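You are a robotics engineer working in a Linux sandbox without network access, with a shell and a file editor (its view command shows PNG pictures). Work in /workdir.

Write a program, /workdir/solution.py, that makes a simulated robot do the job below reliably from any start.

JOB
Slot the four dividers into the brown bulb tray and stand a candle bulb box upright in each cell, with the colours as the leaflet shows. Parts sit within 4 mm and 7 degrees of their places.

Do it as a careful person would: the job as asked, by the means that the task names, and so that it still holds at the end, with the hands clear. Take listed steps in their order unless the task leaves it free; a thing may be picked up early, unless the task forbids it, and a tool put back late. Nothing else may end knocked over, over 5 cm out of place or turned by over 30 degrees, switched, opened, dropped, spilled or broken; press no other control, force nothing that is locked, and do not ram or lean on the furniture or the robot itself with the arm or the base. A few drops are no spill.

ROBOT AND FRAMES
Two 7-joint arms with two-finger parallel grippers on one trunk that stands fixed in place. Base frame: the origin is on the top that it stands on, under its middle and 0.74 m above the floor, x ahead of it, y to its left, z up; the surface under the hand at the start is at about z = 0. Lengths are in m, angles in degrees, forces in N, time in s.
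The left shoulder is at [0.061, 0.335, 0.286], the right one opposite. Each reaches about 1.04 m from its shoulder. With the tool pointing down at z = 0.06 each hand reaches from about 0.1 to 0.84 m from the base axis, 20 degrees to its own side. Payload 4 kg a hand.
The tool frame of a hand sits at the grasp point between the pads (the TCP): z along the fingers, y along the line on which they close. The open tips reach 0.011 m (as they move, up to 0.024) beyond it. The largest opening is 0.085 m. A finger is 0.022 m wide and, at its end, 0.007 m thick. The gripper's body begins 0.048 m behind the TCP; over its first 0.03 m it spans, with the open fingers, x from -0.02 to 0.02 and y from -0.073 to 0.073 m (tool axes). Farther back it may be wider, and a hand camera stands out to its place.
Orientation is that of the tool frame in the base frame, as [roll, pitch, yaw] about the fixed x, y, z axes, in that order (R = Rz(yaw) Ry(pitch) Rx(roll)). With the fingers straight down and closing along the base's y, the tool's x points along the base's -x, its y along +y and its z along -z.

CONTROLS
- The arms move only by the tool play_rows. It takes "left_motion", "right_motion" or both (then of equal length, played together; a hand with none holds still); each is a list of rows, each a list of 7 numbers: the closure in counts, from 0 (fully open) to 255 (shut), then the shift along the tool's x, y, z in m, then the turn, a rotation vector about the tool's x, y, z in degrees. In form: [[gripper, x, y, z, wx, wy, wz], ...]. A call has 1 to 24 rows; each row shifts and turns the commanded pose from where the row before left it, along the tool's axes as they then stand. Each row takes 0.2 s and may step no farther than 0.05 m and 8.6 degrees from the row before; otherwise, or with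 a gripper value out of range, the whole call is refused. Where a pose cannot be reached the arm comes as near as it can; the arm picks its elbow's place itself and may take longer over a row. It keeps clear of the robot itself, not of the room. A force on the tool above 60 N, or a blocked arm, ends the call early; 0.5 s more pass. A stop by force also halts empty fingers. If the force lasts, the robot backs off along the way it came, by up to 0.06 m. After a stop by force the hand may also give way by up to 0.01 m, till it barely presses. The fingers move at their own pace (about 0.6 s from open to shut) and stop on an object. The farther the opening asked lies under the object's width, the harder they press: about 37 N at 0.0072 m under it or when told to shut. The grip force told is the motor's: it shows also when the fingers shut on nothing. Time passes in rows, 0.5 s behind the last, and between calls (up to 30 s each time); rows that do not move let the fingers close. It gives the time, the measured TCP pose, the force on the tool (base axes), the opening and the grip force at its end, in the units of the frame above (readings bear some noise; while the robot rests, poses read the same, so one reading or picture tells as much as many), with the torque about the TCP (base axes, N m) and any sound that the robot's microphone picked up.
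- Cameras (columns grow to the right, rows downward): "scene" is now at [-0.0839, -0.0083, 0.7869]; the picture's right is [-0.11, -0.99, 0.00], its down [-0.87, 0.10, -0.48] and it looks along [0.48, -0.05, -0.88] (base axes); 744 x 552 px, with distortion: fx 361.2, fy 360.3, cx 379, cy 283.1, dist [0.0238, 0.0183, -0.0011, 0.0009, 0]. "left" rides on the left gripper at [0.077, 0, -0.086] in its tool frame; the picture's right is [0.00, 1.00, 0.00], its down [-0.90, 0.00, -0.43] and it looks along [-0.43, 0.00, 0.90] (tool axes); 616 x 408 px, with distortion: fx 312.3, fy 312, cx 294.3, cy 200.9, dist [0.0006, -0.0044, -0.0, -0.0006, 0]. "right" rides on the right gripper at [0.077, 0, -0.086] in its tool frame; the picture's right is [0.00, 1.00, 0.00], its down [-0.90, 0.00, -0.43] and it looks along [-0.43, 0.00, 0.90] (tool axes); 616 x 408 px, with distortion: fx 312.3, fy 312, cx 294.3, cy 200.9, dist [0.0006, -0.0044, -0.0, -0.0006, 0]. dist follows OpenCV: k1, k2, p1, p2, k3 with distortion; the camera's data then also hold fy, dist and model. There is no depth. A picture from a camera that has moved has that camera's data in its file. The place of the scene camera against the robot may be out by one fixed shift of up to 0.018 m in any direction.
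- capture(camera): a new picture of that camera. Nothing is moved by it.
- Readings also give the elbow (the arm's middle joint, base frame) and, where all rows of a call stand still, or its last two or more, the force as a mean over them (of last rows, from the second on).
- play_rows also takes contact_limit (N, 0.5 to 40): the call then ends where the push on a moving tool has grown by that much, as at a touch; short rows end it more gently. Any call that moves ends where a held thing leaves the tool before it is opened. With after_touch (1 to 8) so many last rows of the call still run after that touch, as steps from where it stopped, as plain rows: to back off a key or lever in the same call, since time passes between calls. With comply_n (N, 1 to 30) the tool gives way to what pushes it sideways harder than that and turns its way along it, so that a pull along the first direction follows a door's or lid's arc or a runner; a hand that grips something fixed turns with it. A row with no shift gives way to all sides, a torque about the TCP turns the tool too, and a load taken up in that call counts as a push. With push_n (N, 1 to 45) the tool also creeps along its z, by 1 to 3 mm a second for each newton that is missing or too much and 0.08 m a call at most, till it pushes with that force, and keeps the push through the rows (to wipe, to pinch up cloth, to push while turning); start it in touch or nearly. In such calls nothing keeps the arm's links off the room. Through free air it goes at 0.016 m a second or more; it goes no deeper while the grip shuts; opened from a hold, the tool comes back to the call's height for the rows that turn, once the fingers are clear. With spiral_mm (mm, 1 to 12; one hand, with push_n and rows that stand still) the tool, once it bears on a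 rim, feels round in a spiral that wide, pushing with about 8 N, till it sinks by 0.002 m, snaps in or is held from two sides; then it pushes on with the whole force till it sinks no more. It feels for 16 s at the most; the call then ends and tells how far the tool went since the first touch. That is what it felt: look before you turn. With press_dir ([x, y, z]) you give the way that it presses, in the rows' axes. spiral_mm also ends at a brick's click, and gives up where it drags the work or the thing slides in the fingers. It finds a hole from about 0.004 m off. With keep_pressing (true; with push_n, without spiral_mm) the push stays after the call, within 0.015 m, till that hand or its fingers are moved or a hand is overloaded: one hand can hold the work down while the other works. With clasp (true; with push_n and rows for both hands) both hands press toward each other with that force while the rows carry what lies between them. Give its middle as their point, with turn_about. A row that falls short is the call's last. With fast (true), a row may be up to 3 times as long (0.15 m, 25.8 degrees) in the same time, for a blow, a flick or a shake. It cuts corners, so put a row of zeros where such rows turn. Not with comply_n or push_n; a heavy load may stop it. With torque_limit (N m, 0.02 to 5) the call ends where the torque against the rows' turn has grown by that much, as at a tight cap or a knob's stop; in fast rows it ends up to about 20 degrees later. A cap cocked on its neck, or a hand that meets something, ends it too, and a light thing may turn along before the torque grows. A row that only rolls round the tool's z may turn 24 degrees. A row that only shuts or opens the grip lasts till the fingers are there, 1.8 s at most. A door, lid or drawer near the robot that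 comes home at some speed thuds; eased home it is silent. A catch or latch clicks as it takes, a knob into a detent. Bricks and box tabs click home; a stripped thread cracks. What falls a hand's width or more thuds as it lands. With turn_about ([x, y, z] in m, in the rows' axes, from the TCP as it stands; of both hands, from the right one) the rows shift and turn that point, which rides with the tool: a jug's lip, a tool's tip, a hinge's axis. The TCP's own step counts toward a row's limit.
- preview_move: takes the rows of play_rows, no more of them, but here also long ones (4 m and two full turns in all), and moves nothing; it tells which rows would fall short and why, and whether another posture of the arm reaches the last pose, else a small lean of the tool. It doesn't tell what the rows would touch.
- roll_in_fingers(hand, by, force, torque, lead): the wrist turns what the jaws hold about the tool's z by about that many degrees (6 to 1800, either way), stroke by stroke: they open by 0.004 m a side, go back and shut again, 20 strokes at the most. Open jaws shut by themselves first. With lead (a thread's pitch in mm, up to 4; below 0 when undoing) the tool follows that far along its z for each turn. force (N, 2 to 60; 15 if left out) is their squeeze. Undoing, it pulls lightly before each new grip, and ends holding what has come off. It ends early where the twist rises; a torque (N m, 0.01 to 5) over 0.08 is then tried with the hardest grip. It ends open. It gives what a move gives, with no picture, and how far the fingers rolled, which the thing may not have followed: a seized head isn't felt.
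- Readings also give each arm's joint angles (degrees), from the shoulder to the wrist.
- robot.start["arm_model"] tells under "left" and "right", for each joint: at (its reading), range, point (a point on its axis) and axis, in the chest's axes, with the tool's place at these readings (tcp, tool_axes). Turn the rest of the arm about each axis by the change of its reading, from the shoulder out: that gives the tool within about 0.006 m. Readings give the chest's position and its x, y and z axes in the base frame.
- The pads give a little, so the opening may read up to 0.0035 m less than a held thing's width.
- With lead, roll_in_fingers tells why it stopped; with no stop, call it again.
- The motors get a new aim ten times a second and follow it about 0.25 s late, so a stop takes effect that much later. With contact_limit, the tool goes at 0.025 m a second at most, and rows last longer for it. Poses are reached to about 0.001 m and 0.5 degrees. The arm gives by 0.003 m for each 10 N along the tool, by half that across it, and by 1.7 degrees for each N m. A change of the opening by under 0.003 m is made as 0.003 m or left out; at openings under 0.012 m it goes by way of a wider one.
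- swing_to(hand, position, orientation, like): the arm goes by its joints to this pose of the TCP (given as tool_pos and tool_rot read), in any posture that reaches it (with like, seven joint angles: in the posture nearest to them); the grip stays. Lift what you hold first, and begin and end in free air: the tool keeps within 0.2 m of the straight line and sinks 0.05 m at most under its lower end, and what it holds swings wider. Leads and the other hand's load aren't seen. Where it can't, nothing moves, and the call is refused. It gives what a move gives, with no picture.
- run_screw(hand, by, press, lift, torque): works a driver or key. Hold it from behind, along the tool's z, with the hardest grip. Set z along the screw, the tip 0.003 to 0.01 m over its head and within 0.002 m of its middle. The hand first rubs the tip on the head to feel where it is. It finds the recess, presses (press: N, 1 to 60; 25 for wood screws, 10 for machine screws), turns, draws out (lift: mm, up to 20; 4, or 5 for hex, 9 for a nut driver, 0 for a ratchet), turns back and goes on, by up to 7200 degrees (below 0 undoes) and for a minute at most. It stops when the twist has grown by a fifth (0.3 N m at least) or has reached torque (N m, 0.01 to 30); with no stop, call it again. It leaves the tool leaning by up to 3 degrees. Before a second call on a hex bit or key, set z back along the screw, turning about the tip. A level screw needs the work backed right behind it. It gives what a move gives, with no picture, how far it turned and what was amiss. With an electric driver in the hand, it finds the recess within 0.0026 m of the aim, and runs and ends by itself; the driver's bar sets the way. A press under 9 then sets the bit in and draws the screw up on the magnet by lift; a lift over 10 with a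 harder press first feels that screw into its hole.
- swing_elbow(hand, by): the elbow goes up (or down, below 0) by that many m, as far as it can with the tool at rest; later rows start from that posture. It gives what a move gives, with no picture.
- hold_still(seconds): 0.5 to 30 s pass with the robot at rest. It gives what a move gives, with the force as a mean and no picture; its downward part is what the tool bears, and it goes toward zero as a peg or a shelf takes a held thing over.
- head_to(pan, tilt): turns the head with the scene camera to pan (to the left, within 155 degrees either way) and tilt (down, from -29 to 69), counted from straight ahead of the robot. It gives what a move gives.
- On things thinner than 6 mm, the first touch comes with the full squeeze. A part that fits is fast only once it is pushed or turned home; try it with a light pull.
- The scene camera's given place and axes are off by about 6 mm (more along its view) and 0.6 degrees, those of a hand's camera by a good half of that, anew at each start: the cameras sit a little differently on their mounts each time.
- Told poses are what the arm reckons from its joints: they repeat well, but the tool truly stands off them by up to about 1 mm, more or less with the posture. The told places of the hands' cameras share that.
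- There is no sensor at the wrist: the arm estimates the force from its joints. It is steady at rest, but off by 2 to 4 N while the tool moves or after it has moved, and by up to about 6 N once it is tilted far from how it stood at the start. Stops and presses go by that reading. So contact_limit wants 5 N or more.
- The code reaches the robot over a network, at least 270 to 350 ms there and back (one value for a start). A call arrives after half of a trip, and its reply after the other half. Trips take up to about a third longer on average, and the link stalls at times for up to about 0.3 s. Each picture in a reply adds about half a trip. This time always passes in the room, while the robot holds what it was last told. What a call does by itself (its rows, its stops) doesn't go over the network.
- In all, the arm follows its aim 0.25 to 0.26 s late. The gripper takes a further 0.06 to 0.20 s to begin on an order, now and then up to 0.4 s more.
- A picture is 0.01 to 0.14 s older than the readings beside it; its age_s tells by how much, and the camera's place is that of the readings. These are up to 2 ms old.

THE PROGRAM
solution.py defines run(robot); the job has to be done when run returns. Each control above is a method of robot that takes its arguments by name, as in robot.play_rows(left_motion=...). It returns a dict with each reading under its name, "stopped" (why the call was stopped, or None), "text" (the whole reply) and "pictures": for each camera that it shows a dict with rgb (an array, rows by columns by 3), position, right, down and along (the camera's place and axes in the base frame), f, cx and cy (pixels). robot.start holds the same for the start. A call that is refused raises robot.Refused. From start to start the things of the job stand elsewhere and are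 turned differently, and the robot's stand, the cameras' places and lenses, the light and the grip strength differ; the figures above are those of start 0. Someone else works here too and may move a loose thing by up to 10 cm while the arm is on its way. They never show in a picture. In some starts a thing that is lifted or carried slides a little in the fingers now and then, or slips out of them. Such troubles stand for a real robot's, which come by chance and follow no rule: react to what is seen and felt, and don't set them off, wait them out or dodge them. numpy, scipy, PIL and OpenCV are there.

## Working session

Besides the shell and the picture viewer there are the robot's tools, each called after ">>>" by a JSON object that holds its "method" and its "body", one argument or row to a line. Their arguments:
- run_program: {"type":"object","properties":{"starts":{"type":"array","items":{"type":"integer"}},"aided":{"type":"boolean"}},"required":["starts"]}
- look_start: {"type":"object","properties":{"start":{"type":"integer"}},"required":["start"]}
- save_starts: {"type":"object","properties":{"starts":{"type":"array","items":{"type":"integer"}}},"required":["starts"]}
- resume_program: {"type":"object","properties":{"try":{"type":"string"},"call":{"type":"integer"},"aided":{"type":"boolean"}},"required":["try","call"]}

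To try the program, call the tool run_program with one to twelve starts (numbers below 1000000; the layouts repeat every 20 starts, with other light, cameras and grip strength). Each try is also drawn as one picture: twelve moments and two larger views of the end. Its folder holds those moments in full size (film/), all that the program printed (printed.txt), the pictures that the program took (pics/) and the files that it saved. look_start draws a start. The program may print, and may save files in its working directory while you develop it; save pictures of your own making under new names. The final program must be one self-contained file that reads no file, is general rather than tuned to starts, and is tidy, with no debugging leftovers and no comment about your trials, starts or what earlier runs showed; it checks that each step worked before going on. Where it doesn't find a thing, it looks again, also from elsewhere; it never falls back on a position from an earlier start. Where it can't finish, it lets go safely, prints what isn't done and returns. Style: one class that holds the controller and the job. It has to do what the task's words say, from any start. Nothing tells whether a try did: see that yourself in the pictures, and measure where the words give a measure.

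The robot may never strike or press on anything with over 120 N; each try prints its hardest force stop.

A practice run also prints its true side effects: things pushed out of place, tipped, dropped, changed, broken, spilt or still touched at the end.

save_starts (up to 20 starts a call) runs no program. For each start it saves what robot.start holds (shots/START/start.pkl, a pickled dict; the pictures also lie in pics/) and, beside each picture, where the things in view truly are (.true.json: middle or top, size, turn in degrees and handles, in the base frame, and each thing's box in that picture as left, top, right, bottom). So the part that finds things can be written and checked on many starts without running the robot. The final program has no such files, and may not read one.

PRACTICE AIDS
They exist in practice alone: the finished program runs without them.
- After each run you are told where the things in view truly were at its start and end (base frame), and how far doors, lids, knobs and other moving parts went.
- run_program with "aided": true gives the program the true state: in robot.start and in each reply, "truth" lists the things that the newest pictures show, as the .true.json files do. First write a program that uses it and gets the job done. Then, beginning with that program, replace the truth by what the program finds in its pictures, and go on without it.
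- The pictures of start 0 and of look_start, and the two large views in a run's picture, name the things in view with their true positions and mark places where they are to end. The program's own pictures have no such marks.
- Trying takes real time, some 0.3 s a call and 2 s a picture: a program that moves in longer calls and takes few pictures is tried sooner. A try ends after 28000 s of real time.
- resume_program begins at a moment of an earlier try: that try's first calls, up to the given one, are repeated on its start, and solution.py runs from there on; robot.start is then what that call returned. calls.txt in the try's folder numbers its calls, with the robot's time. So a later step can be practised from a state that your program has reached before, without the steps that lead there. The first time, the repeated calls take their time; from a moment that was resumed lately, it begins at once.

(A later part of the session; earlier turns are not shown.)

>>> {"method": "run_program", "body": {
  "starts": [9,13,3,4,5,6,7,10,11,14,15,17],
  "aided": true
}}

```text
start 9: the program ran to its end; ended at 292 s after 120 calls; force stops 0; side effects: none; picture: runs/012_start9/film.png
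truly, at the start (base frame, m): long divider middle [0.263, 0.192, 0.039], turned -68.0 degrees; short divider middle [0.152, 0.147, 0.039], turned -68.0 degrees; short divider middle [0.189, 0.162, 0.039], turned -68.0 degrees; short divider middle [0.226, 0.177, 0.039], turned -68.0 degrees; green candle bulb box middle [0.164, -0.247, 0.05], turned -35.0 degrees; blue candle bulb box middle [-0.07, -0.163, 0.05], turned 37.0 degrees; blue candle bulb box middle [0.24, -0.434, 0.05], turned 87.0 degrees; orange candle bulb box middle [0.372, -0.468, 0.05], turned 137.0 degrees; orange candle bulb box middle [0.301, -0.271, 0.05], turned -169.0 degrees; blue candle bulb box middle [0.353, -0.194, 0.05], turned -65.0 degrees; blue candle bulb box middle [0.317, -0.356, 0.05], turned -115.0 degrees; green candle bulb box middle [0.082, -0.076, 0.05], turned -156.0 degrees; bulb tray leaflet middle [0.514, -0.055, 0.133], turned -90.0 degrees; brown bulb tray middle [0.24, -0.055, 0.04], turned -90.0 degrees; divider rack middle [0.208, 0.169, 0.013], turned -68.0 degrees
truly, at the end (base frame, m): long divider middle [0.241, -0.055, 0.042], turned -90.0 degrees; short divider middle [0.24, -0.011, 0.042], turned 0.0 degrees; short divider middle [0.241, -0.099, 0.042], turned 0.0 degrees; short divider middle [0.241, -0.054, 0.042], turned 0.0 degrees; green candle bulb box middle [0.164, -0.247, 0.05], turned -35.0 degrees; blue candle bulb box middle [-0.07, -0.163, 0.05], turned 37.0 degrees; blue candle bulb box middle [0.24, -0.434, 0.05], turned 87.0 degrees; orange candle bulb box middle [0.372, -0.468, 0.05], turned 137.0 degrees; orange candle bulb box middle [0.301, -0.271, 0.05], turned -169.0 degrees; blue candle bulb box middle [0.353, -0.194, 0.05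], turned -65.0 degrees; blue candle bulb box middle [0.317, -0.356, 0.05], turned -115.0 degrees; green candle bulb box middle [0.082, -0.076, 0.05], turned -156.0 degrees; grip shell middle [0.365, 0.424, 0.009], turned 0.0 degrees; black thumb nut middle [0.257, 0.431, 0.008], turned -90.0 degrees; black thumb nut middle [0.257, 0.498, 0.008], turned -90.0 degrees; blue tape roll middle [0.162, 0.435, 0.024], turned -90.0 degrees
Done: the dividers and the boxes are in the tray.
cpu 16 pictures 35 clock 291.7

start 13: the program ran to its end; ended at 309 s after 130 calls; force stops 0; side effects: none; picture: runs/012_start13/film.png
truly, at the start (base frame, m): long divider middle [0.286, 0.082, 0.039], turned -81.0 degrees; short divider middle [0.168, 0.063, 0.039], turned -81.0 degrees; short divider middle [0.208, 0.069, 0.039], turned -81.0 degrees; short divider middle [0.247, 0.076, 0.039], turned -81.0 degrees; green candle bulb box middle [0.266, -0.591, 0.05], turned 61.0 degrees; blue candle bulb box middle [0.316, -0.399, 0.05], turned -175.0 degrees; orange candle bulb box middle [0.165, -0.39, 0.05], turned -81.0 degrees; orange candle bulb box middle [0.327, -0.51, 0.05], turned -114.0 degrees; blue candle bulb box middle [0.427, -0.392, 0.05], turned 45.0 degrees; blue candle bulb box middle [0.166, -0.3, 0.05], turned -70.0 degrees; green candle bulb box middle [0.235, -0.211, 0.05], turned -106.0 degrees; bulb tray leaflet middle [0.602, -0.21, 0.133], turned -91.0 degrees; brown bulb tray middle [0.34, -0.205, 0.04], turned -90.0 degrees; grip shell middle [0.465, 0.274, 0.009], turned 0.0 degrees; divider rack middle [0.227, 0.072, 0.013], turned -81.0 degrees
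truly, at the end (base frame, m): long divider middle [0.339, -0.205, 0.042], turned 90.0 degrees; short divider middle [0.339, -0.205, 0.042], turned 0.0 degrees; short divider middle [0.34, -0.161, 0.042], turned 0.0 degrees; short divider middle [0.339, -0.25, 0.042], turned -179.0 degrees; green candle bulb box middle [0.266, -0.591, 0.05], turned 61.0 degrees; blue candle bulb box middle [0.106, -0.457, 0.05], turned -96.0 degrees; blue candle bulb box middle [0.316, -0.399, 0.05], turned -175.0 degrees; orange candle bulb box middle [0.165, -0.39, 0.05], turned -81.0 degrees; orange candle bulb box middle [0.327, -0.51, 0.05], turned -114.0 degrees; blue candle bulb box middle [0.427, -0.392, 0.05], turned 45.0 degrees; blue candle bulb box middle [0.166, -0.3, 0.05], turned -70.0 degrees; green candle bulb box middle [0.235, -0.211, 0.05], turned -106.0 degrees; brown bulb tray middle [0.339, -0.205, 0.04], turned -90.0 degrees; black thumb nut middle [0.357, 0.348, 0.008], turned -90.0 degrees; brake nut middle [0.355, 0.415, 0.008], turned -90.0 degrees; blue tape roll middle [0.262, 0.285, 0.024], turned -90.0 degrees
Done: the dividers and the boxes are in the tray.
cpu 19 pictures 35 clock 309.0

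start 3: the program ran to its end; ended at 748 s after 266 calls; force stops 0; side effects: none; picture: runs/012_start3/film.png
truly, at the start (base frame, m): long divider middle [0.353, 0.133, 0.039], turned -74.0 degrees; short divider middle [0.238, 0.101, 0.039], turned -74.0 degrees; short divider middle [0.276, 0.112, 0.039], turned -74.0 degrees; short divider middle [0.315, 0.122, 0.039], turned -74.0 degrees; green candle bulb box middle [0.262, -0.434, 0.05], turned -112.0 degrees; blue candle bulb box middle [0.498, -0.466, 0.05], turned -145.0 degrees; blue candle bulb box middle [0.244, -0.506, 0.05], turned -96.0 degrees; orange candle bulb box middle [0.38, -0.439, 0.05], turned -129.0 degrees; orange candle bulb box middle [0.372, -0.352, 0.05], turned -54.0 degrees; blue candle bulb box middle [0.39, -0.569, 0.05], turned 0.0 degrees; blue candle bulb box middle [0.229, -0.236, 0.05], turned 105.0 degrees; green candle bulb box middle [0.448, -0.381, 0.05], turned 176.0 degrees; bulb tray leaflet middle [0.579, -0.038, 0.133], turned -91.0 degrees; brown bulb tray middle [0.34, -0.105, 0.04], turned -90.0 degrees; divider rack middle [0.295, 0.117, 0.013], turned -74.0 degrees
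truly, at the end (base frame, m): long divider middle [0.34, -0.103, 0.057], turned -89.0 degrees; short divider middle [0.239, 0.099, 0.039], turned -73.0 degrees; short divider middle [0.279, 0.111, 0.039], turned -73.0 degrees; short divider middle [0.317, 0.123, 0.039], turned -73.0 degrees; green candle bulb box middle [0.262, -0.434, 0.05], turned -112.0 degrees; blue candle bulb box middle [0.498, -0.466, 0.05], turned -145.0 degrees; blue candle bulb box middle [0.244, -0.506, 0.05], turned -96.0 degrees; orange candle bulb box middle [0.38, -0.439, 0.05], turned -129.0 degrees; orange candle bulb box middle [0.372, -0.352, 0.05], turned -54.0 degrees; blue candle bulb box middle [0.39, -0.569, 0.05], turned 0.0 degrees; blue candle bulb box middle [0.229, -0.236, 0.05], turned 105.0 degrees; green candle bulb box middle [0.448, -0.381, 0.05], turned 176.0 degrees; blue tape roll middle [0.262, 0.385, 0.024], turned -90.0 degrees; black thumb nut middle [0.357, 0.381, 0.008], turned -90.0 degrees; black thumb nut middle [0.357, 0.448, 0.008], turned -90.0 degrees; tape hub middle [0.258, 0.505, 0.02], turned -90.0 degrees
Trying again: no long divider can be taken
Trying again: no long divider can be taken
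Trying again: no long divider can be taken
Trying again: no long divider can be taken
Trying again: a part in the tray stands proud (long divider)
Trying again: a part in the tray stands proud (long divider)
Trying again: a part in the tray stands proud (long divider)
Trying again: a part in the tray stands proud (long divider)
Trying again: a part in the tray stands proud (long divider)
Stopped: a part in the tray stands proud (long divider). Not done: middle divider, left divider, right divider, box 1 of the back 
cpu 40 pictures 79 clock 748.3

start 4: the program ran to its end; ended at 287 s after 119 calls; force stops 0; side effects: none; picture: runs/012_start4/film.png
truly, at the start (base frame, m): long divider middle [0.283, 0.263, 0.039], turned -87.0 degrees; short divider middle [0.163, 0.256, 0.039], turned -87.0 degrees; short divider middle [0.203, 0.259, 0.039], turned -87.0 degrees; short divider middle [0.243, 0.261, 0.039], turned -87.0 degrees; blue candle bulb box middle [0.304, -0.226, 0.05], turned -99.0 degrees; blue candle bulb box middle [0.233, -0.032, 0.05], turned -33.0 degrees; orange candle bulb box middle [0.22, -0.174, 0.05], turned 173.0 degrees; orange candle bulb box middle [0.508, -0.235, 0.05], turned -34.0 degrees; blue candle bulb box middle [0.375, -0.286, 0.05], turned 132.0 degrees; blue candle bulb box middle [0.398, -0.367, 0.05], turned -144.0 degrees; green candle bulb box middle [0.442, -0.056, 0.05], turned -84.0 degrees; bulb tray leaflet middle [0.601, 0.029, 0.133], turned -87.0 degrees; divider rack middle [0.223, 0.26, 0.013], turned -87.0 degrees; brown bulb tray middle [0.34, -0.005, 0.04], turned -90.0 degrees; grip shell middle [0.465, 0.474, 0.009], turned 0.0 degrees; black thumb nut middle [0.357,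 0.481, 0.008], turned -90.0 degrees
truly, at the end (base frame, m): long divider middle [0.339, -0.005, 0.042], turned -90.0 degrees; short divider middle [0.34, -0.05, 0.042], turned 0.0 degrees; short divider middle [0.339, 0.039, 0.042], turned 0.0 degrees; short divider middle [0.339, -0.005, 0.042], turned -180.0 degrees; green candle bulb box middle [0.13, -0.423, 0.05], turned 112.0 degrees; blue candle bulb box middle [0.304, -0.226, 0.05], turned -99.0 degrees; blue candle bulb box middle [0.233, -0.032, 0.05], turned -33.0 degrees; orange candle bulb box middle [0.22, -0.174, 0.05], turned 173.0 degrees; orange candle bulb box middle [0.508, -0.235, 0.05], turned -34.0 degrees; blue candle bulb box middle [0.375, -0.286, 0.05], turned 132.0 degrees; blue candle bulb box middle [0.398, -0.367, 0.05], turned -144.0 degrees; green candle bulb box middle [0.442, -0.056, 0.05], turned -84.0 degrees; blue tape roll middle [0.262, 0.485, 0.024], turned -90.0 degrees; black thumb nut middle [0.357, 0.481, 0.008], turned -90.0 degrees; divider rack middle [0.224, 0.26, 0.013], turned -87.0 degrees; grip shell middle [0.465, 0.474, 0.009], turned 0.0 degrees
Done: the dividers and the boxes are in the tray.
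cpu 17 pictures 35 clock 287.0

start 5: the program ran to its end; ended at 282 s after 117 calls; force stops 0; side effects: none; picture: runs/012_start5/film.png
truly, at the start (base frame, m): long divider middle [0.278, 0.146, 0.039], turned -72.0 degrees; short divider middle [0.164, 0.109, 0.039], turned -72.0 degrees; short divider middle [0.202, 0.122, 0.039], turned -72.0 degrees; short divider middle [0.24, 0.134, 0.039], turned -72.0 degrees; green candle bulb box middle [0.146, -0.116, 0.05], turned -93.0 degrees; blue candle bulb box middle [0.289, -0.299, 0.05], turned 113.0 degrees; blue candle bulb box middle [0.189, -0.19, 0.05], turned 36.0 degrees; orange candle bulb box middle [0.232, -0.037, 0.05], turned 5.0 degrees; orange candle bulb box middle [0.44, -0.417, 0.05], turned 24.0 degrees; blue candle bulb box middle [0.426, -0.207, 0.05], turned -66.0 degrees; blue candle bulb box middle [0.291, -0.213, 0.05], turned -54.0 degrees; bulb tray leaflet middle [0.608, -0.092, 0.133], turned -87.0 degrees; divider rack middle [0.221, 0.128, 0.013], turned -72.0 degrees; brown bulb tray middle [0.34, -0.055, 0.04], turned -90.0 degrees; grip shell middle [0.465, 0.424, 0.009], turned 0.0 degrees; black thumb nut middle [0.357, 0.431, 0.008], turned -90.0 degrees
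truly, at the end (base frame, m): long divider middle [0.34, -0.055, 0.042], turned -90.0 degrees; short divider middle [0.341, -0.099, 0.042], turned 0.0 degrees; short divider middle [0.341, -0.011, 0.042], turned 0.0 degrees; short divider middle [0.34, -0.055, 0.042], turned 0.0 degrees; green candle bulb box middle [0.146, -0.116, 0.05], turned -93.0 degrees; blue candle bulb box middle [0.289, -0.299, 0.05], turned 113.0 degrees; blue candle bulb box middle [0.189, -0.19, 0.05], turned 36.0 degrees; orange candle bulb box middle [0.232, -0.037, 0.05], turned 5.0 degrees; orange candle bulb box middle [0.44, -0.417, 0.05], turned 24.0 degrees; blue candle bulb box middle [0.426, -0.207, 0.05], turned -66.0 degrees; blue candle bulb box middle [0.291, -0.213, 0.05], turned -54.0 degrees; green candle bulb box middle [0.132, -0.434, 0.05], turned -53.0 degrees; blue tape roll middle [0.262, 0.435, 0.024], turned -90.0 degrees; black thumb nut middle [0.357, 0.431, 0.008], turned -90.0 degrees; black thumb nut middle [0.357, 0.498, 0.008], turned -90.0 degrees; grip shell middle [0.465, 0.424, 0.009], turned 0.0 degrees
Done: the dividers and the boxes are in the tray.
cpu 17 pictures 35 clock 282.1

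start 6: the program ran to its end; ended at 281 s after 115 calls; force stops 0; side effects: none; picture: runs/012_start6/film.png
truly, at the start (base frame, m): long divider middle [0.362, 0.216, 0.039], turned -58.0 degrees; short divider middle [0.26, 0.153, 0.039], turned -58.0 degrees; short divider middle [0.294, 0.174, 0.039], turned -58.0 degrees; short divider middle [0.328, 0.195, 0.039], turned -58.0 degrees; green candle bulb box middle [0.307, -0.329, 0.05], turned 2.0 degrees; blue candle bulb box middle [0.503, -0.266, 0.05], turned 35.0 degrees; blue candle bulb box middle [0.183, -0.39, 0.05], turned 4.0 degrees; orange candle bulb box middle [0.388, -0.202, 0.05], turned -10.0 degrees; orange candle bulb box middle [0.294, -0.498, 0.05], turned -59.0 degrees; blue candle bulb box middle [0.511, -0.344, 0.05], turned 58.0 degrees; blue candle bulb box middle [0.185, -0.115, 0.05], turned -66.0 degrees; green candle bulb box middle [0.187, 0.013, 0.05], turned 173.0 degrees; bulb tray leaflet middle [0.608, -0.011, 0.133], turned -91.0 degrees; divider rack middle [0.311, 0.185, 0.013], turned -58.0 degrees; brown bulb tray middle [0.34, -0.055, 0.04], turned -90.0 degrees; grip shell middle [0.465, 0.424, 0.009], turned 0.0 degrees
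truly, at the end (base frame, m): long divider middle [0.339, -0.055, 0.042], turned -90.0 degrees; short divider middle [0.339, -0.099, 0.042], turned 0.0 degrees; short divider middle [0.34, -0.012, 0.042], turned 0.0 degrees; short divider middle [0.34, -0.055, 0.042], turned 0.0 degrees; green candle bulb box middle [0.307, -0.329, 0.05], turned 2.0 degrees; blue candle bulb box middle [0.503, -0.266, 0.05], turned 35.0 degrees; blue candle bulb box middle [0.183, -0.39, 0.05], turned 4.0 degrees; orange candle bulb box middle [0.388, -0.202, 0.05], turned -10.0 degrees; orange candle bulb box middle [0.294, -0.498, 0.05], turned -59.0 degrees; blue candle bulb box middle [0.511, -0.344, 0.05], turned 58.0 degrees; blue candle bulb box middle [0.185, -0.115, 0.05], turned -66.0 degrees; green candle bulb box middle [0.187, 0.013, 0.05], turned 173.0 degrees; blue tape roll middle [0.262, 0.435, 0.024], turned -90.0 degrees; black thumb nut middle [0.357, 0.431, 0.008], turned -90.0 degrees; black thumb nut middle [0.357, 0.498, 0.008], turned -90.0 degrees; grip shell middle [0.465, 0.424, 0.009], turned 0.0 degrees
Done: the dividers and the boxes are in the tray.
cpu 17 pictures 35 clock 280.5

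start 7: the program ran to its end; ended at 948 s after 347 calls; force stops 0; side effects: none; picture: runs/012_start7/film.png
truly, at the start (base frame, m): long divider middle [0.381, 0.182, 0.039], turned -68.0 degrees; short divider middle [0.27, 0.136, 0.039], turned -68.0 degrees; short divider middle [0.307, 0.151, 0.039], turned -68.0 degrees; short divider middle [0.344, 0.166, 0.039], turned -68.0 degrees; green candle bulb box middle [0.42, -0.291, 0.05], turned 36.0 degrees; blue candle bulb box middle [0.25, -0.274, 0.05], turned -15.0 degrees; blue candle bulb box middle [0.172, -0.078, 0.05], turned 85.0 degrees; orange candle bulb box middle [0.458, -0.053, 0.05], turned 111.0 degrees; orange candle bulb box middle [0.412, -0.401, 0.05], turned -167.0 degrees; blue candle bulb box middle [0.341, -0.32, 0.05], turned -55.0 degrees; blue candle bulb box middle [0.391, -0.52, 0.05], turned 6.0 degrees; bulb tray leaflet middle [0.608, -0.07, 0.133], turned -88.0 degrees; brown bulb tray middle [0.34, -0.105, 0.04], turned -90.0 degrees; divider rack middle [0.325, 0.159, 0.013], turned -68.0 degrees; grip shell middle [0.465, 0.374, 0.009], turned 0.0 degrees; black thumb nut middle [0.357, 0.381, 0.008], turned -90.0 degrees
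truly, at the end (base frame, m): long divider middle [0.339, -0.105, 0.042], turned -90.0 degrees; short divider middle [0.34, -0.149, 0.042], turned 180.0 degrees; short divider middle [0.339, -0.061, 0.042], turned -1.0 degrees; short divider middle [0.34, -0.105, 0.042], turned 180.0 degrees; green candle bulb box middle [0.42, -0.291, 0.05], turned 36.0 degrees; blue candle bulb box middle [0.25, -0.274, 0.05], turned -15.0 degrees; blue candle bulb box middle [0.172, -0.078, 0.05], turned 85.0 degrees; orange candle bulb box middle [0.458, -0.053, 0.05], turned 111.0 degrees; orange candle bulb box middle [0.412, -0.401, 0.05], turned -167.0 degrees; blue candle bulb box middle [0.341, -0.32, 0.05], turned -55.0 degrees; blue candle bulb box middle [0.391, -0.52, 0.05], turned 6.0 degrees; green candle bulb box middle [0.117, -0.442, 0.05], turned 34.0 degrees; blue tape roll middle [0.262, 0.385, 0.024], turned -90.0 degrees; black thumb nut middle [0.357, 0.381, 0.008], turned -90.0 degrees; black thumb nut middle [0.357, 0.448, 0.008], turned -90.0 degrees; tape hub middle [0.258, 0.505, 0.02], turned -90.0 degrees
Trying again: a part in the tray stands proud (long divider)
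Trying again: a part in the tray stands proud (long divider)
Trying again: a part in the tray stands proud (long divider)
Trying again: a part in the tray stands proud (long divider)
Trying again: a part in the tray stands proud (long divider)
Trying again: the short divider is no longer where it was
Trying again: the short divider does not go in
Done: the dividers and the boxes are in the tray.
cpu 41 pictures 93 clock 947.8

start 10: the program ran to its end; ended at 283 s after 120 calls; force stops 0; side effects: none; picture: runs/012_start10/film.png
truly, at the start (base frame, m): long divider middle [0.318, 0.326, 0.039], turned -108.0 degrees; short divider middle [0.204, 0.363, 0.039], turned -108.0 degrees; short divider middle [0.242, 0.351, 0.039], turned -108.0 degrees; short divider middle [0.28, 0.339, 0.039], turned -108.0 degrees; green candle bulb box middle [0.389, -0.259, 0.05], turned -29.0 degrees; blue candle bulb box middle [0.085, -0.079, 0.05], turned 89.0 degrees; blue candle bulb box middle [0.122, 0.02, 0.05], turned 14.0 degrees; orange candle bulb box middle [0.401, -0.109, 0.05], turned -140.0 degrees; orange candle bulb box middle [0.241, -0.256, 0.05], turned -3.0 degrees; blue candle bulb box middle [0.455, -0.255, 0.05], turned 102.0 degrees; blue candle bulb box middle [0.319, -0.189, 0.05], turned 67.0 degrees; green candle bulb box middle [0.218, -0.001, 0.05], turned -94.0 degrees; bulb tray leaflet middle [0.561, 0.155, 0.133], turned -91.0 degrees; grip shell middle [0.465, 0.574, 0.009], turned 0.0 degrees; brown bulb tray middle [0.34, 0.095, 0.04], turned -90.0 degrees; black thumb nut middle [0.357, 0.581, 0.008], turned -90.0 degrees
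truly, at the end (base frame, m): long divider middle [0.339, 0.094, 0.042], turned -90.0 degrees; short divider middle [0.339, 0.05, 0.042], turned 180.0 degrees; short divider middle [0.338, 0.139, 0.042], turned 180.0 degrees; short divider middle [0.338, 0.094, 0.042], turned 180.0 degrees; green candle bulb box middle [0.389, -0.259, 0.05], turned -29.0 degrees; blue candle bulb box middle [0.085, -0.079, 0.05], turned 89.0 degrees; blue candle bulb box middle [0.122, 0.02, 0.05], turned 14.0 degrees; orange candle bulb box middle [0.401, -0.109, 0.05], turned -140.0 degrees; orange candle bulb box middle [0.241, -0.256, 0.05], turned -3.0 degrees; blue candle bulb box middle [0.455, -0.255, 0.05], turned 102.0 degrees; blue candle bulb box middle [0.319, -0.189, 0.05], turned 67.0 degrees; green candle bulb box middle [0.218, -0.001, 0.05], turned -94.0 degrees; divider rack middle [0.261, 0.345, 0.013], turned -108.0 degrees; blue tape roll middle [0.262, 0.585, 0.024], turned -90.0 degrees; black thumb nut middle [0.357, 0.581, 0.008], turned -90.0 degrees; bulb tray leaflet middle [0.561, 0.155, 0.133], turned -91.0 degrees
Done: the dividers and the boxes are in the tray.
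cpu 16 pictures 35 clock 282.5

start 11: the program ran to its end; ended at 278 s after 115 calls; force stops 0; side effects: none; picture: runs/012_start11/film.png
truly, at the start (base frame, m): long divider middle [0.341, 0.297, 0.039], turned -74.0 degrees; short divider middle [0.226, 0.263, 0.039], turned -74.0 degrees; short divider middle [0.264, 0.274, 0.039], turned -74.0 degrees; short divider middle [0.303, 0.286, 0.039], turned -74.0 degrees; green candle bulb box middle [0.41, -0.188, 0.05], turned -84.0 degrees; blue candle bulb box middle [0.486, -0.283, 0.05], turned -172.0 degrees; blue candle bulb box middle [0.309, -0.293, 0.05], turned 178.0 degrees; orange candle bulb box middle [0.102, -0.249, 0.05], turned 16.0 degrees; orange candle bulb box middle [0.178, 0.052, 0.05], turned 133.0 degrees; blue candle bulb box middle [0.304, -0.38, 0.05], turned 26.0 degrees; blue candle bulb box middle [0.184, -0.073, 0.05], turned -6.0 degrees; green candle bulb box middle [0.246, -0.483, 0.05], turned 7.0 degrees; brown bulb tray middle [0.34, -0.005, 0.04], turned -90.0 degrees; bulb tray leaflet middle [0.566, -0.02, 0.133], turned -85.0 degrees; divider rack middle [0.283, 0.28, 0.013], turned -74.0 degrees
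truly, at the end (base frame, m): long divider middle [0.34, -0.006, 0.042], turned -89.0 degrees; short divider middle [0.341, -0.05, 0.042], turned 1.0 degrees; short divider middle [0.34, 0.038, 0.042], turned 0.0 degrees; short divider middle [0.341, -0.005, 0.042], turned -179.0 degrees; green candle bulb box middle [0.41, -0.188, 0.05], turned -84.0 degrees; blue candle bulb box middle [0.486, -0.283, 0.05], turned -172.0 degrees; blue candle bulb box middle [0.309, -0.293, 0.05], turned 178.0 degrees; orange candle bulb box middle [0.102, -0.249, 0.05], turned 16.0 degrees; orange candle bulb box middle [0.178, 0.052, 0.05], turned 133.0 degrees; blue candle bulb box middle [0.304, -0.38, 0.05], turned 26.0 degrees; blue candle bulb box middle [0.184, -0.073, 0.05], turned -6.0 degrees; green candle bulb box middle [0.246, -0.483, 0.05], turned 7.0 degrees; blue tape roll middle [0.262, 0.485, 0.024], turned -90.0 degrees; divider rack middle [0.283, 0.28, 0.013], turned -74.0 degrees; black thumb nut middle [0.357, 0.481, 0.008], turned -90.0 degrees; grip shell middle [0.465, 0.474, 0.009], turned 0.0 degrees
Done: the dividers and the boxes are in the tray.
cpu 16 pictures 35 clock 277.5

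start 14: the program ran to its end; ended at 293 s after 116 calls; force stops 0; side effects: none; picture: runs/012_start14/film.png
truly, at the start (base frame, m): long divider middle [0.3, 0.242, 0.039], turned -82.0 degrees; short divider middle [0.181, 0.226, 0.039], turned -82.0 degrees; short divider middle [0.221, 0.231, 0.039], turned -82.0 degrees; short divider middle [0.261, 0.237, 0.039], turned -82.0 degrees; green candle bulb box middle [0.267, -0.281, 0.05], turned 156.0 degrees; blue candle bulb box middle [0.428, -0.205, 0.05], turned -110.0 degrees; blue candle bulb box middle [0.17, 0.095, 0.05], turned -30.0 degrees; orange candle bulb box middle [0.164, -0.115, 0.05], turned 156.0 degrees; orange candle bulb box middle [0.205, -0.39, 0.05], turned 124.0 degrees; blue candle bulb box middle [0.213, -0.193, 0.05], turned 10.0 degrees; blue candle bulb box middle [0.591, -0.319, 0.05], turned -1.0 degrees; green candle bulb box middle [0.462, -0.072, 0.05], turned 172.0 degrees; bulb tray leaflet middle [0.622, -0.016, 0.133], turned -91.0 degrees; grip shell middle [0.465, 0.474, 0.009], turned 0.0 degrees; brown bulb tray middle [0.34, -0.005, 0.04], turned -90.0 degrees; black thumb nut middle [0.357, 0.481, 0.008], turned -90.0 degrees
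truly, at the end (base frame, m): long divider middle [0.34, -0.004, 0.042], turned -90.0 degrees; short divider middle [0.34, -0.048, 0.042], turned 180.0 degrees; short divider middle [0.34, 0.039, 0.042], turned 0.0 degrees; short divider middle [0.34, -0.005, 0.042], turned 180.0 degrees; green candle bulb box middle [0.267, -0.281, 0.05], turned 156.0 degrees; blue candle bulb box middle [0.428, -0.205, 0.05], turned -110.0 degrees; blue candle bulb box middle [0.17, 0.095, 0.05], turned -30.0 degrees; orange candle bulb box middle [0.164, -0.115, 0.05], turned 156.0 degrees; orange candle bulb box middle [0.205, -0.39, 0.05], turned 124.0 degrees; blue candle bulb box middle [0.213, -0.193, 0.05], turned 10.0 degrees; blue candle bulb box middle [0.591, -0.319, 0.05], turned -1.0 degrees; green candle bulb box middle [0.462, -0.072, 0.05], turned 172.0 degrees; blue tape roll middle [0.262, 0.485, 0.024], turned -90.0 degrees; black thumb nut middle [0.357, 0.481, 0.008], turned -90.0 degrees; divider rack middle [0.241, 0.234, 0.013], turned -82.0 degrees; grip shell middle [0.465, 0.474, 0.009], turned 0.0 degrees
Done: the dividers and the boxes are in the tray.
cpu 16 pictures 35 clock 292.6

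start 15: the program ran to its end; ended at 264 s after 115 calls; force stops 0; side effects: none; picture: runs/012_start15/film.png
truly, at the start (base frame, m): long divider middle [0.494, 0.216, 0.039], turned -79.0 degrees; short divider middle [0.377, 0.192, 0.039], turned -79.0 degrees; short divider middle [0.416, 0.2, 0.039], turned -79.0 degrees; short divider middle [0.455, 0.208, 0.039], turned -79.0 degrees; green candle bulb box middle [0.304, -0.236, 0.05], turned 137.0 degrees; blue candle bulb box middle [0.326, -0.485, 0.05], turned -46.0 degrees; blue candle bulb box middle [0.361, -0.306, 0.05], turned -140.0 degrees; orange candle bulb box middle [0.221, 0.008, 0.05], turned 35.0 degrees; orange candle bulb box middle [0.151, -0.257, 0.05], turned 119.0 degrees; blue candle bulb box middle [0.412, -0.4, 0.05], turned -105.0 degrees; blue candle bulb box middle [0.382, -0.235, 0.05], turned -13.0 degrees; green candle bulb box middle [0.194, -0.362, 0.05], turned -27.0 degrees; divider rack middle [0.435, 0.204, 0.013], turned -79.0 degrees; bulb tray leaflet middle [0.603, -0.118, 0.133], turned -87.0 degrees; brown bulb tray middle [0.34, -0.055, 0.04], turned -90.0 degrees; grip shell middle [0.465, 0.424, 0.009], turned 0.0 degrees
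truly, at the end (base frame, m): long divider middle [0.34, -0.055, 0.042], turned -90.0 degrees; short divider middle [0.34, -0.099, 0.042], turned -180.0 degrees; short divider middle [0.341, -0.011, 0.042], turned 180.0 degrees; short divider middle [0.34, -0.055, 0.042], turned -180.0 degrees; green candle bulb box middle [0.304, -0.236, 0.05], turned 137.0 degrees; blue candle bulb box middle [0.326, -0.485, 0.05], turned -46.0 degrees; blue candle bulb box middle [0.361, -0.306, 0.05], turned -140.0 degrees; orange candle bulb box middle [0.221, 0.008, 0.05], turned 35.0 degrees; orange candle bulb box middle [0.151, -0.257, 0.05], turned 119.0 degrees; blue candle bulb box middle [0.412, -0.4, 0.05], turned -105.0 degrees; blue candle bulb box middle [0.382, -0.235, 0.05], turned -13.0 degrees; green candle bulb box middle [0.194, -0.362, 0.05], turned -27.0 degrees; blue tape roll middle [0.262, 0.435, 0.024], turned -90.0 degrees; black thumb nut middle [0.357, 0.431, 0.008], turned -90.0 degrees; black thumb nut middle [0.357, 0.498, 0.008], turned -90.0 degrees; grip shell middle [0.465, 0.424, 0.009], turned 0.0 degrees
Done: the dividers and the boxes are in the tray.
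cpu 16 pictures 35 clock 263.8

start 17: the program ran to its end; ended at 271 s after 117 calls; force stops 0; side effects: none; picture: runs/012_start17/film.png
truly, at the start (base frame, m): long divider middle [0.42, 0.186, 0.039], turned -76.0 degrees; short divider middle [0.304, 0.157, 0.039], turned -76.0 degrees; short divider middle [0.343, 0.166, 0.039], turned -76.0 degrees; short divider middle [0.381, 0.176, 0.039], turned -76.0 degrees; green candle bulb box middle [0.376, -0.473, 0.05], turned -136.0 degrees; blue candle bulb box middle [0.139, -0.391, 0.05], turned 21.0 degrees; blue candle bulb box middle [0.269, -0.279, 0.05], turned 99.0 degrees; orange candle bulb box middle [0.367, -0.266, 0.05], turned -17.0 degrees; orange candle bulb box middle [0.128, -0.158, 0.05], turned -166.0 degrees; blue candle bulb box middle [0.591, -0.351, 0.05], turned 19.0 degrees; blue candle bulb box middle [0.455, -0.074, 0.05], turned -104.0 degrees; green candle bulb box middle [0.421, -0.396, 0.05], turned 178.0 degrees; bulb tray leaflet middle [0.602, -0.087, 0.133], turned -91.0 degrees; divider rack middle [0.362, 0.171, 0.013], turned -76.0 degrees; brown bulb tray middle [0.34, -0.105, 0.04], turned -90.0 degrees; grip shell middle [0.465, 0.374, 0.009], turned 0.0 degrees
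truly, at the end (base frame, m): long divider middle [0.339, -0.105, 0.042], turned -90.0 degrees; short divider middle [0.34, -0.105, 0.042], turned 180.0 degrees; short divider middle [0.339, -0.149, 0.042], turned 180.0 degrees; short divider middle [0.339, -0.062, 0.042], turned 180.0 degrees; green candle bulb box middle [0.376, -0.473, 0.05], turned -136.0 degrees; blue candle bulb box middle [0.139, -0.391, 0.05], turned 21.0 degrees; blue candle bulb box middle [0.269, -0.279, 0.05], turned 99.0 degrees; orange candle bulb box middle [0.367, -0.266, 0.05], turned -17.0 degrees; orange candle bulb box middle [0.128, -0.158, 0.05], turned -166.0 degrees; blue candle bulb box middle [0.591, -0.351, 0.05], turned 19.0 degrees; blue candle bulb box middle [0.455, -0.074, 0.05], turned -104.0 degrees; green candle bulb box middle [0.421, -0.396, 0.05], turned 178.0 degrees; blue tape roll middle [0.262, 0.385, 0.024], turned -90.0 degrees; black thumb nut middle [0.357, 0.381, 0.008], turned -90.0 degrees; black thumb nut middle [0.357, 0.448, 0.008], turned -90.0 degrees; tape hub middle [0.258, 0.505, 0.02], turned -90.0 degrees
Done: the dividers and the boxes are in the tray.
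cpu 16 pictures 35 clock 270.8
```

```bash
cd /workdir && cut -c1-200 runs/012_start3/say.txt | head -32; echo; cut -c1-200 runs/012_start7/say.txt | grep -v PRESS | head -60; for i in 9 13 4 5 6 10 11 14 15 17; do grep -H -E "lowered|PRESS|SLIP|stop|HEARD" runs/012_start$i/say.txt; done
```

```text
  59.0 cal right 7 tray [-0.7  0.4 -0. ] yaw -0.2 tilt 0.0/0 mount [-2.7  1.5 -1.5]
  59.0 pattern obbggbbo boxes 7
  70.4 searched 1 missing {} boxes 8
 119.3 cal left 7 tray [ 0.1 -0.8 -0. ] yaw 2.8 tilt 0.0/0 mount [ 0.3 -1.1  2.6]
 138.8 rack [ 1.1 -1.2  0. ] yaw 2.7 tilt 0.0/0 [('short', '[ 4.5 -0.  -0. ] yaw 2.8 tilt 0.3/0'), ('short', '[ 3.1 -0.2 -0. ] yaw 2.9 tilt 1.1/0'), ('short', '[ 0.   0.6 -0. ] yaw 2.8 tilt 0.4/0')]
>>> Trying again: no long divider can be taken
 164.7 rack [ 0.6 -1.2  0. ] yaw 2.8 tilt 0.0/0 [('short', '[ 4.5 -0.  -0. ] yaw 2.9 tilt 0.3/0'), ('short', '[3.1 0.6 0. ] yaw 2.8 tilt 0.0/0')]
>>> Trying again: no long divider can be taken
 187.0 rack [ 1.2 -1.1  0. ] yaw 2.8 tilt 0.0/0 [('short', '[4.4 0.2 0. ] yaw 2.8 tilt 0.1/0'), ('short', '[3.  0.3 0. ] yaw 2.5 tilt 0.3/0'), ('short', '[ 0.1  1.  -0. ] yaw 2.4 tilt 1.1/0')]
>>> Trying again: no long divider can be taken
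 208.3 rack [ 1.1 -0.9  0. ] yaw 2.7 tilt 0.0/0 [('short', '[ 4.2 -0.1 -0. ] yaw 2.8 tilt 0.6/0'), ('short', '[2.9 0.6 0. ] yaw 2.5 tilt 0.1/0'), ('short', '[-0.1  1.3 -0. ] yaw 2.4 tilt 1.3/0')]
>>> Trying again: no long divider can be taken
 229.8 rack [ 1.2 -0.9  0. ] yaw 2.6 tilt 0.0/0 [('short', '[4.1 0.3 0. ] yaw 2.5 tilt 0.3/0'), ('short', '[2.8 0.4 0. ] yaw 2.6 tilt 0.2/0'), ('short', '[-0.2  1.3 -0. ] yaw 2.5 tilt 1.5/0'), ('long'
 248.3  pick left long [0.35 0.14] lean 0 gap 0.013 [1.6 2.4 0. ] yaw 2.3 tilt 0.0/0 F 25.9 # 36
 250.8    tray [ 1.2 -1.4 -0. ] yaw 2.8 tilt 0.0/0  card [-0.6  0.3  0.3] yaw -0.3 tilt 0.1/0
 256.1    lowered to 21.3
 261.8    lowered to 21.5
 267.1    lowered to 30.9
 271.8    lowered to 40.9
 277.6    lowered to 16.6
 283.3    lowered to 25.0
 289.4    lowered to 11.9
 303.2    check long divider 17.1 [  1.2  -2.4 -15. ] yaw 0.8 tilt 0.0/10
 303.2    PRESS long divider
 311.6    stop stopped in row 7 (left hand): the force on the tool changed by as much as was asked; the c [ 0.35 -0.13  0.11] [0.3, 0.5, -0.6]
 333.8    check long divider 15.0 [  1.2  -2.4 -15. ] yaw 0.8 tilt 0.0/10
 333.8    PRESS long divider
 341.0    stop stopped in row 6 (left hand): the force on the tool changed by as much as was asked; the c [ 0.34 -0.13  0.12] [0.6, 1.8, -0.4]
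 358.1    check long divider 15.0 [  1.2  -2.4 -15. ] yaw 0.8 tilt 0.0/10
>>> Trying again: a part in the tray stands proud (long divider)
 386.4    check long divider 14.2 [  1.2  -2.4 -15. ] yaw 0.8 tilt 0.0/10
 386.4    PRESS long divider

  48.4 cal right 7 tray [ 0.4  1.4 -0. ] yaw 0.3 tilt 0.0/0 mount [0.6 3.6 8. ]
  48.4 pattern obbggbbo boxes 8
 105.0 cal left 7 tray [ 0.2  0.7 -0. ] yaw -2.1 tilt 0.0/0 mount [-0.9 -0.8  0.1]
 122.4 rack [0.2 0.4 0. ] yaw -1.8 tilt 0.0/0 [('short', '[-3.6  0.4 -0. ] yaw -1.8 tilt 0.4/0'), ('short', '[-2.4  0.5 -0. ] yaw -1.8 tilt 1.0/0'), ('short', '[-1.   0.5 -0. ] yaw -1.8 tilt 0.5/0'), 
 143.6  pick left long [0.38 0.18] lean 0 gap 0.013 [-1.7 -0.8  0. ] yaw -2.2 tilt 0.0/0 F 24.1 # 19
 146.2    tray [-1.   0.4 -0. ] yaw -2.0 tilt 0.0/0  card [ 1.1  0.  -0.3] yaw 0.1 tilt 0.1/0
 152.0    lowered to 11.9
 166.0    check long divider 9.5 [  0.    0.4 -12. ] yaw -0.0 tilt 0.0/6
 174.3    stop stopped in row 7 (left hand): the force on the tool changed by as much as was asked; the c [ 0.34 -0.12  0.11] [-1.4, 2.9, 3.0]
 196.5    check long divider 21.1 [  0.    0.4 -12. ] yaw -0.0 tilt 0.0/6
 203.8    stop stopped in row 7 (left hand): the force on the tool changed by as much as was asked; the c [ 0.34 -0.12  0.11] [-2.7, 0.7, 2.0]
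 225.9    check long divider 22.5 [  0.    0.4 -12. ] yaw -0.0 tilt 0.0/6
>>> Trying again: a part in the tray stands proud (long divider)
 253.6    check long divider 20.3 [  0.    0.4 -12. ] yaw -0.0 tilt 0.0/6
 261.0    stop stopped in row 7 (left hand): the force on the tool changed by as much as was asked; the c [ 0.34 -0.12  0.11] [-2.3, 1.8, 0.8]
 283.2    check long divider 21.1 [  0.    0.4 -12. ] yaw -0.0 tilt 0.0/6
 290.6    stop stopped in row 7 (left hand): the force on the tool changed by as much as was asked; the c [ 0.34 -0.12  0.11] [-2.3, 1.4, 2.3]
 312.8    check long divider 20.9 [  0.    0.4 -12. ] yaw -0.0 tilt 0.0/6
>>> Trying again: a part in the tray stands proud (long divider)
 340.4    check long divider 21.4 [  0.    0.4 -12. ] yaw -0.0 tilt 0.0/6
 347.9    stop stopped in row 7 (left hand): the force on the tool changed by as much as was asked; the c [ 0.34 -0.12  0.11] [-1.8, 2.0, 1.6]
 370.1    check long divider 21.7 [  1.    0.4 -12. ] yaw -0.0 tilt 0.0/6
 377.6    stop stopped in row 7 (left hand): the force on the tool changed by as much as was asked; the c [ 0.34 -0.12  0.11] [-3.0, 0.3, 2.1]
 399.8    check long divider 22.3 [  1.    0.4 -12. ] yaw -0.0 tilt 0.0/6
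>>> Trying again: a part in the tray stands proud (long divider)
 427.5    check long divider 21.3 [  1.    0.4 -12. ] yaw -0.0 tilt 0.0/6
 435.0    stop stopped in row 7 (left hand): the force on the tool changed by as much as was asked; the c [ 0.34 -0.12  0.11] [-2.8, 1.3, 1.9]
 457.2    check long divider 21.0 [  1.    0.4 -12. ] yaw -0.0 tilt 0.0/6
 464.7    stop stopped in row 7 (left hand): the force on the tool changed by as much as was asked; the c [ 0.34 -0.12  0.11] [-2.7, 1.8, 2.5]
 486.9    check long divider 21.8 [  1.    0.4 -12. ] yaw -0.0 tilt 0.0/6
>>> Trying again: a part in the tray stands proud (long divider)
 514.8    check long divider 21.0 [  1.    0.4 -12. ] yaw -0.0 tilt 0.0/6
 522.3    stop stopped in row 7 (left hand): the force on the tool changed by as much as was asked; the c [ 0.34 -0.12  0.11] [-1.4, 2.1, 4.1]
 544.5    check long divider 22.6 [  1.    0.4 -12. ] yaw -0.0 tilt 0.0/7
 551.9    stop stopped in row 7 (left hand): the force on the tool changed by as much as was asked; the c [ 0.34 -0.12  0.11] [-2.3, 0.6, 1.5]
 574.1    check long divider 21.1 [  1.    0.4 -11. ] yaw -1.0 tilt 0.0/6
>>> Trying again: a part in the tray stands proud (long divider)
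 602.0    check long divider 21.1 [  1.    0.4 -11. ] yaw -1.0 tilt 0.0/6
 609.5    stop stopped in row 7 (left hand): the force on the tool changed by as much as was asked; the c [ 0.34 -0.12  0.11] [-1.8, 0.8, 1.0]
 631.6    check long divider 19.0 [  1.    0.4 -10. ] yaw -1.0 tilt 0.0/6
 661.1    check long divider 0.4 [ 0.   1.4 -0. ] yaw -2.0 tilt 0.0/4
 675.0 rack [0.2 0.9 0. ] yaw -1.6 tilt 0.0/0 [('short', '[-1.3  0.9  0. ] yaw -2.0 tilt 0.7/0'), ('short', '[-0.5  0.1  0. ] yaw -2.0 tilt 1.0/0'), ('short', '[1.3 0.5 0. ] yaw -2.0 tilt 0.8/0')]
 692.7  pick left short [0.35 0.17] lean 0 gap 0.014 [ 1.4 -1.7  0. ] yaw -1.9 tilt 0.0/0 F 24.7 # 66
 697.9    tray [-0.1  0.7 -0. ] yaw -2.2 tilt 0.0/0  card [ 1.   0.1 -0. ] yaw -0.1 tilt 0.2/0
 723.2  pick left short [0.31 0.15] lean 0 gap 0.013 [ 1.  -2.3  0.1] yaw -1.9 tilt 0.0/0 F 24.5 # 69
 728.9    tray [-2.2  2.2 -0. ] yaw -2.0 tilt 0.0/0  card [1.3 0.1 0.1] yaw -0.2 tilt 0.1/0
 745.1  pick left short [0.27 0.14] lean 0 gap 0.020 [0.2 3.9 0. ] yaw 2.0 tilt 0.7/0 F 0.1 # 71
>>> Trying again: the short divider is no longer where it was
 770.9    check long divider 0.6 [-0.2  0.2 -0. ] yaw -2.0 tilt 0.0/1
 784.7 rack [0.8 1.2 0. ] yaw -2.3 tilt 0.0/0 [('short', '[-2.3  0.8  0. ] yaw -2.2 tilt 0.8/0')]
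 800.8  pick left short [0.27 0.14] lean 0 gap 0.020 [-2.3 -2.   0. ] yaw -2.3 tilt 0.0/0 F 24.2 # 79
 807.4    tray [-1.2  1.2 -0. ] yaw -2.0 tilt 0.0/0 kept card [-2.6 -0.2 -0.9] yaw -0.1 tilt 0.1/0
 811.5    lowered to 54.9
 815.6    lowered to 54.5
 819.9    lowered to 52.8
 824.3    lowered to 51.0
 828.9    lowered to 47.2
 833.4    lowered to 48.1
 838.1    lowered to 44.2
>>> Trying again: the short divider does not go in
runs/012_start13/say.txt: 174.8    lowered to 8.6
runs/012_start6/say.txt: 152.6    lowered to 4.6
```

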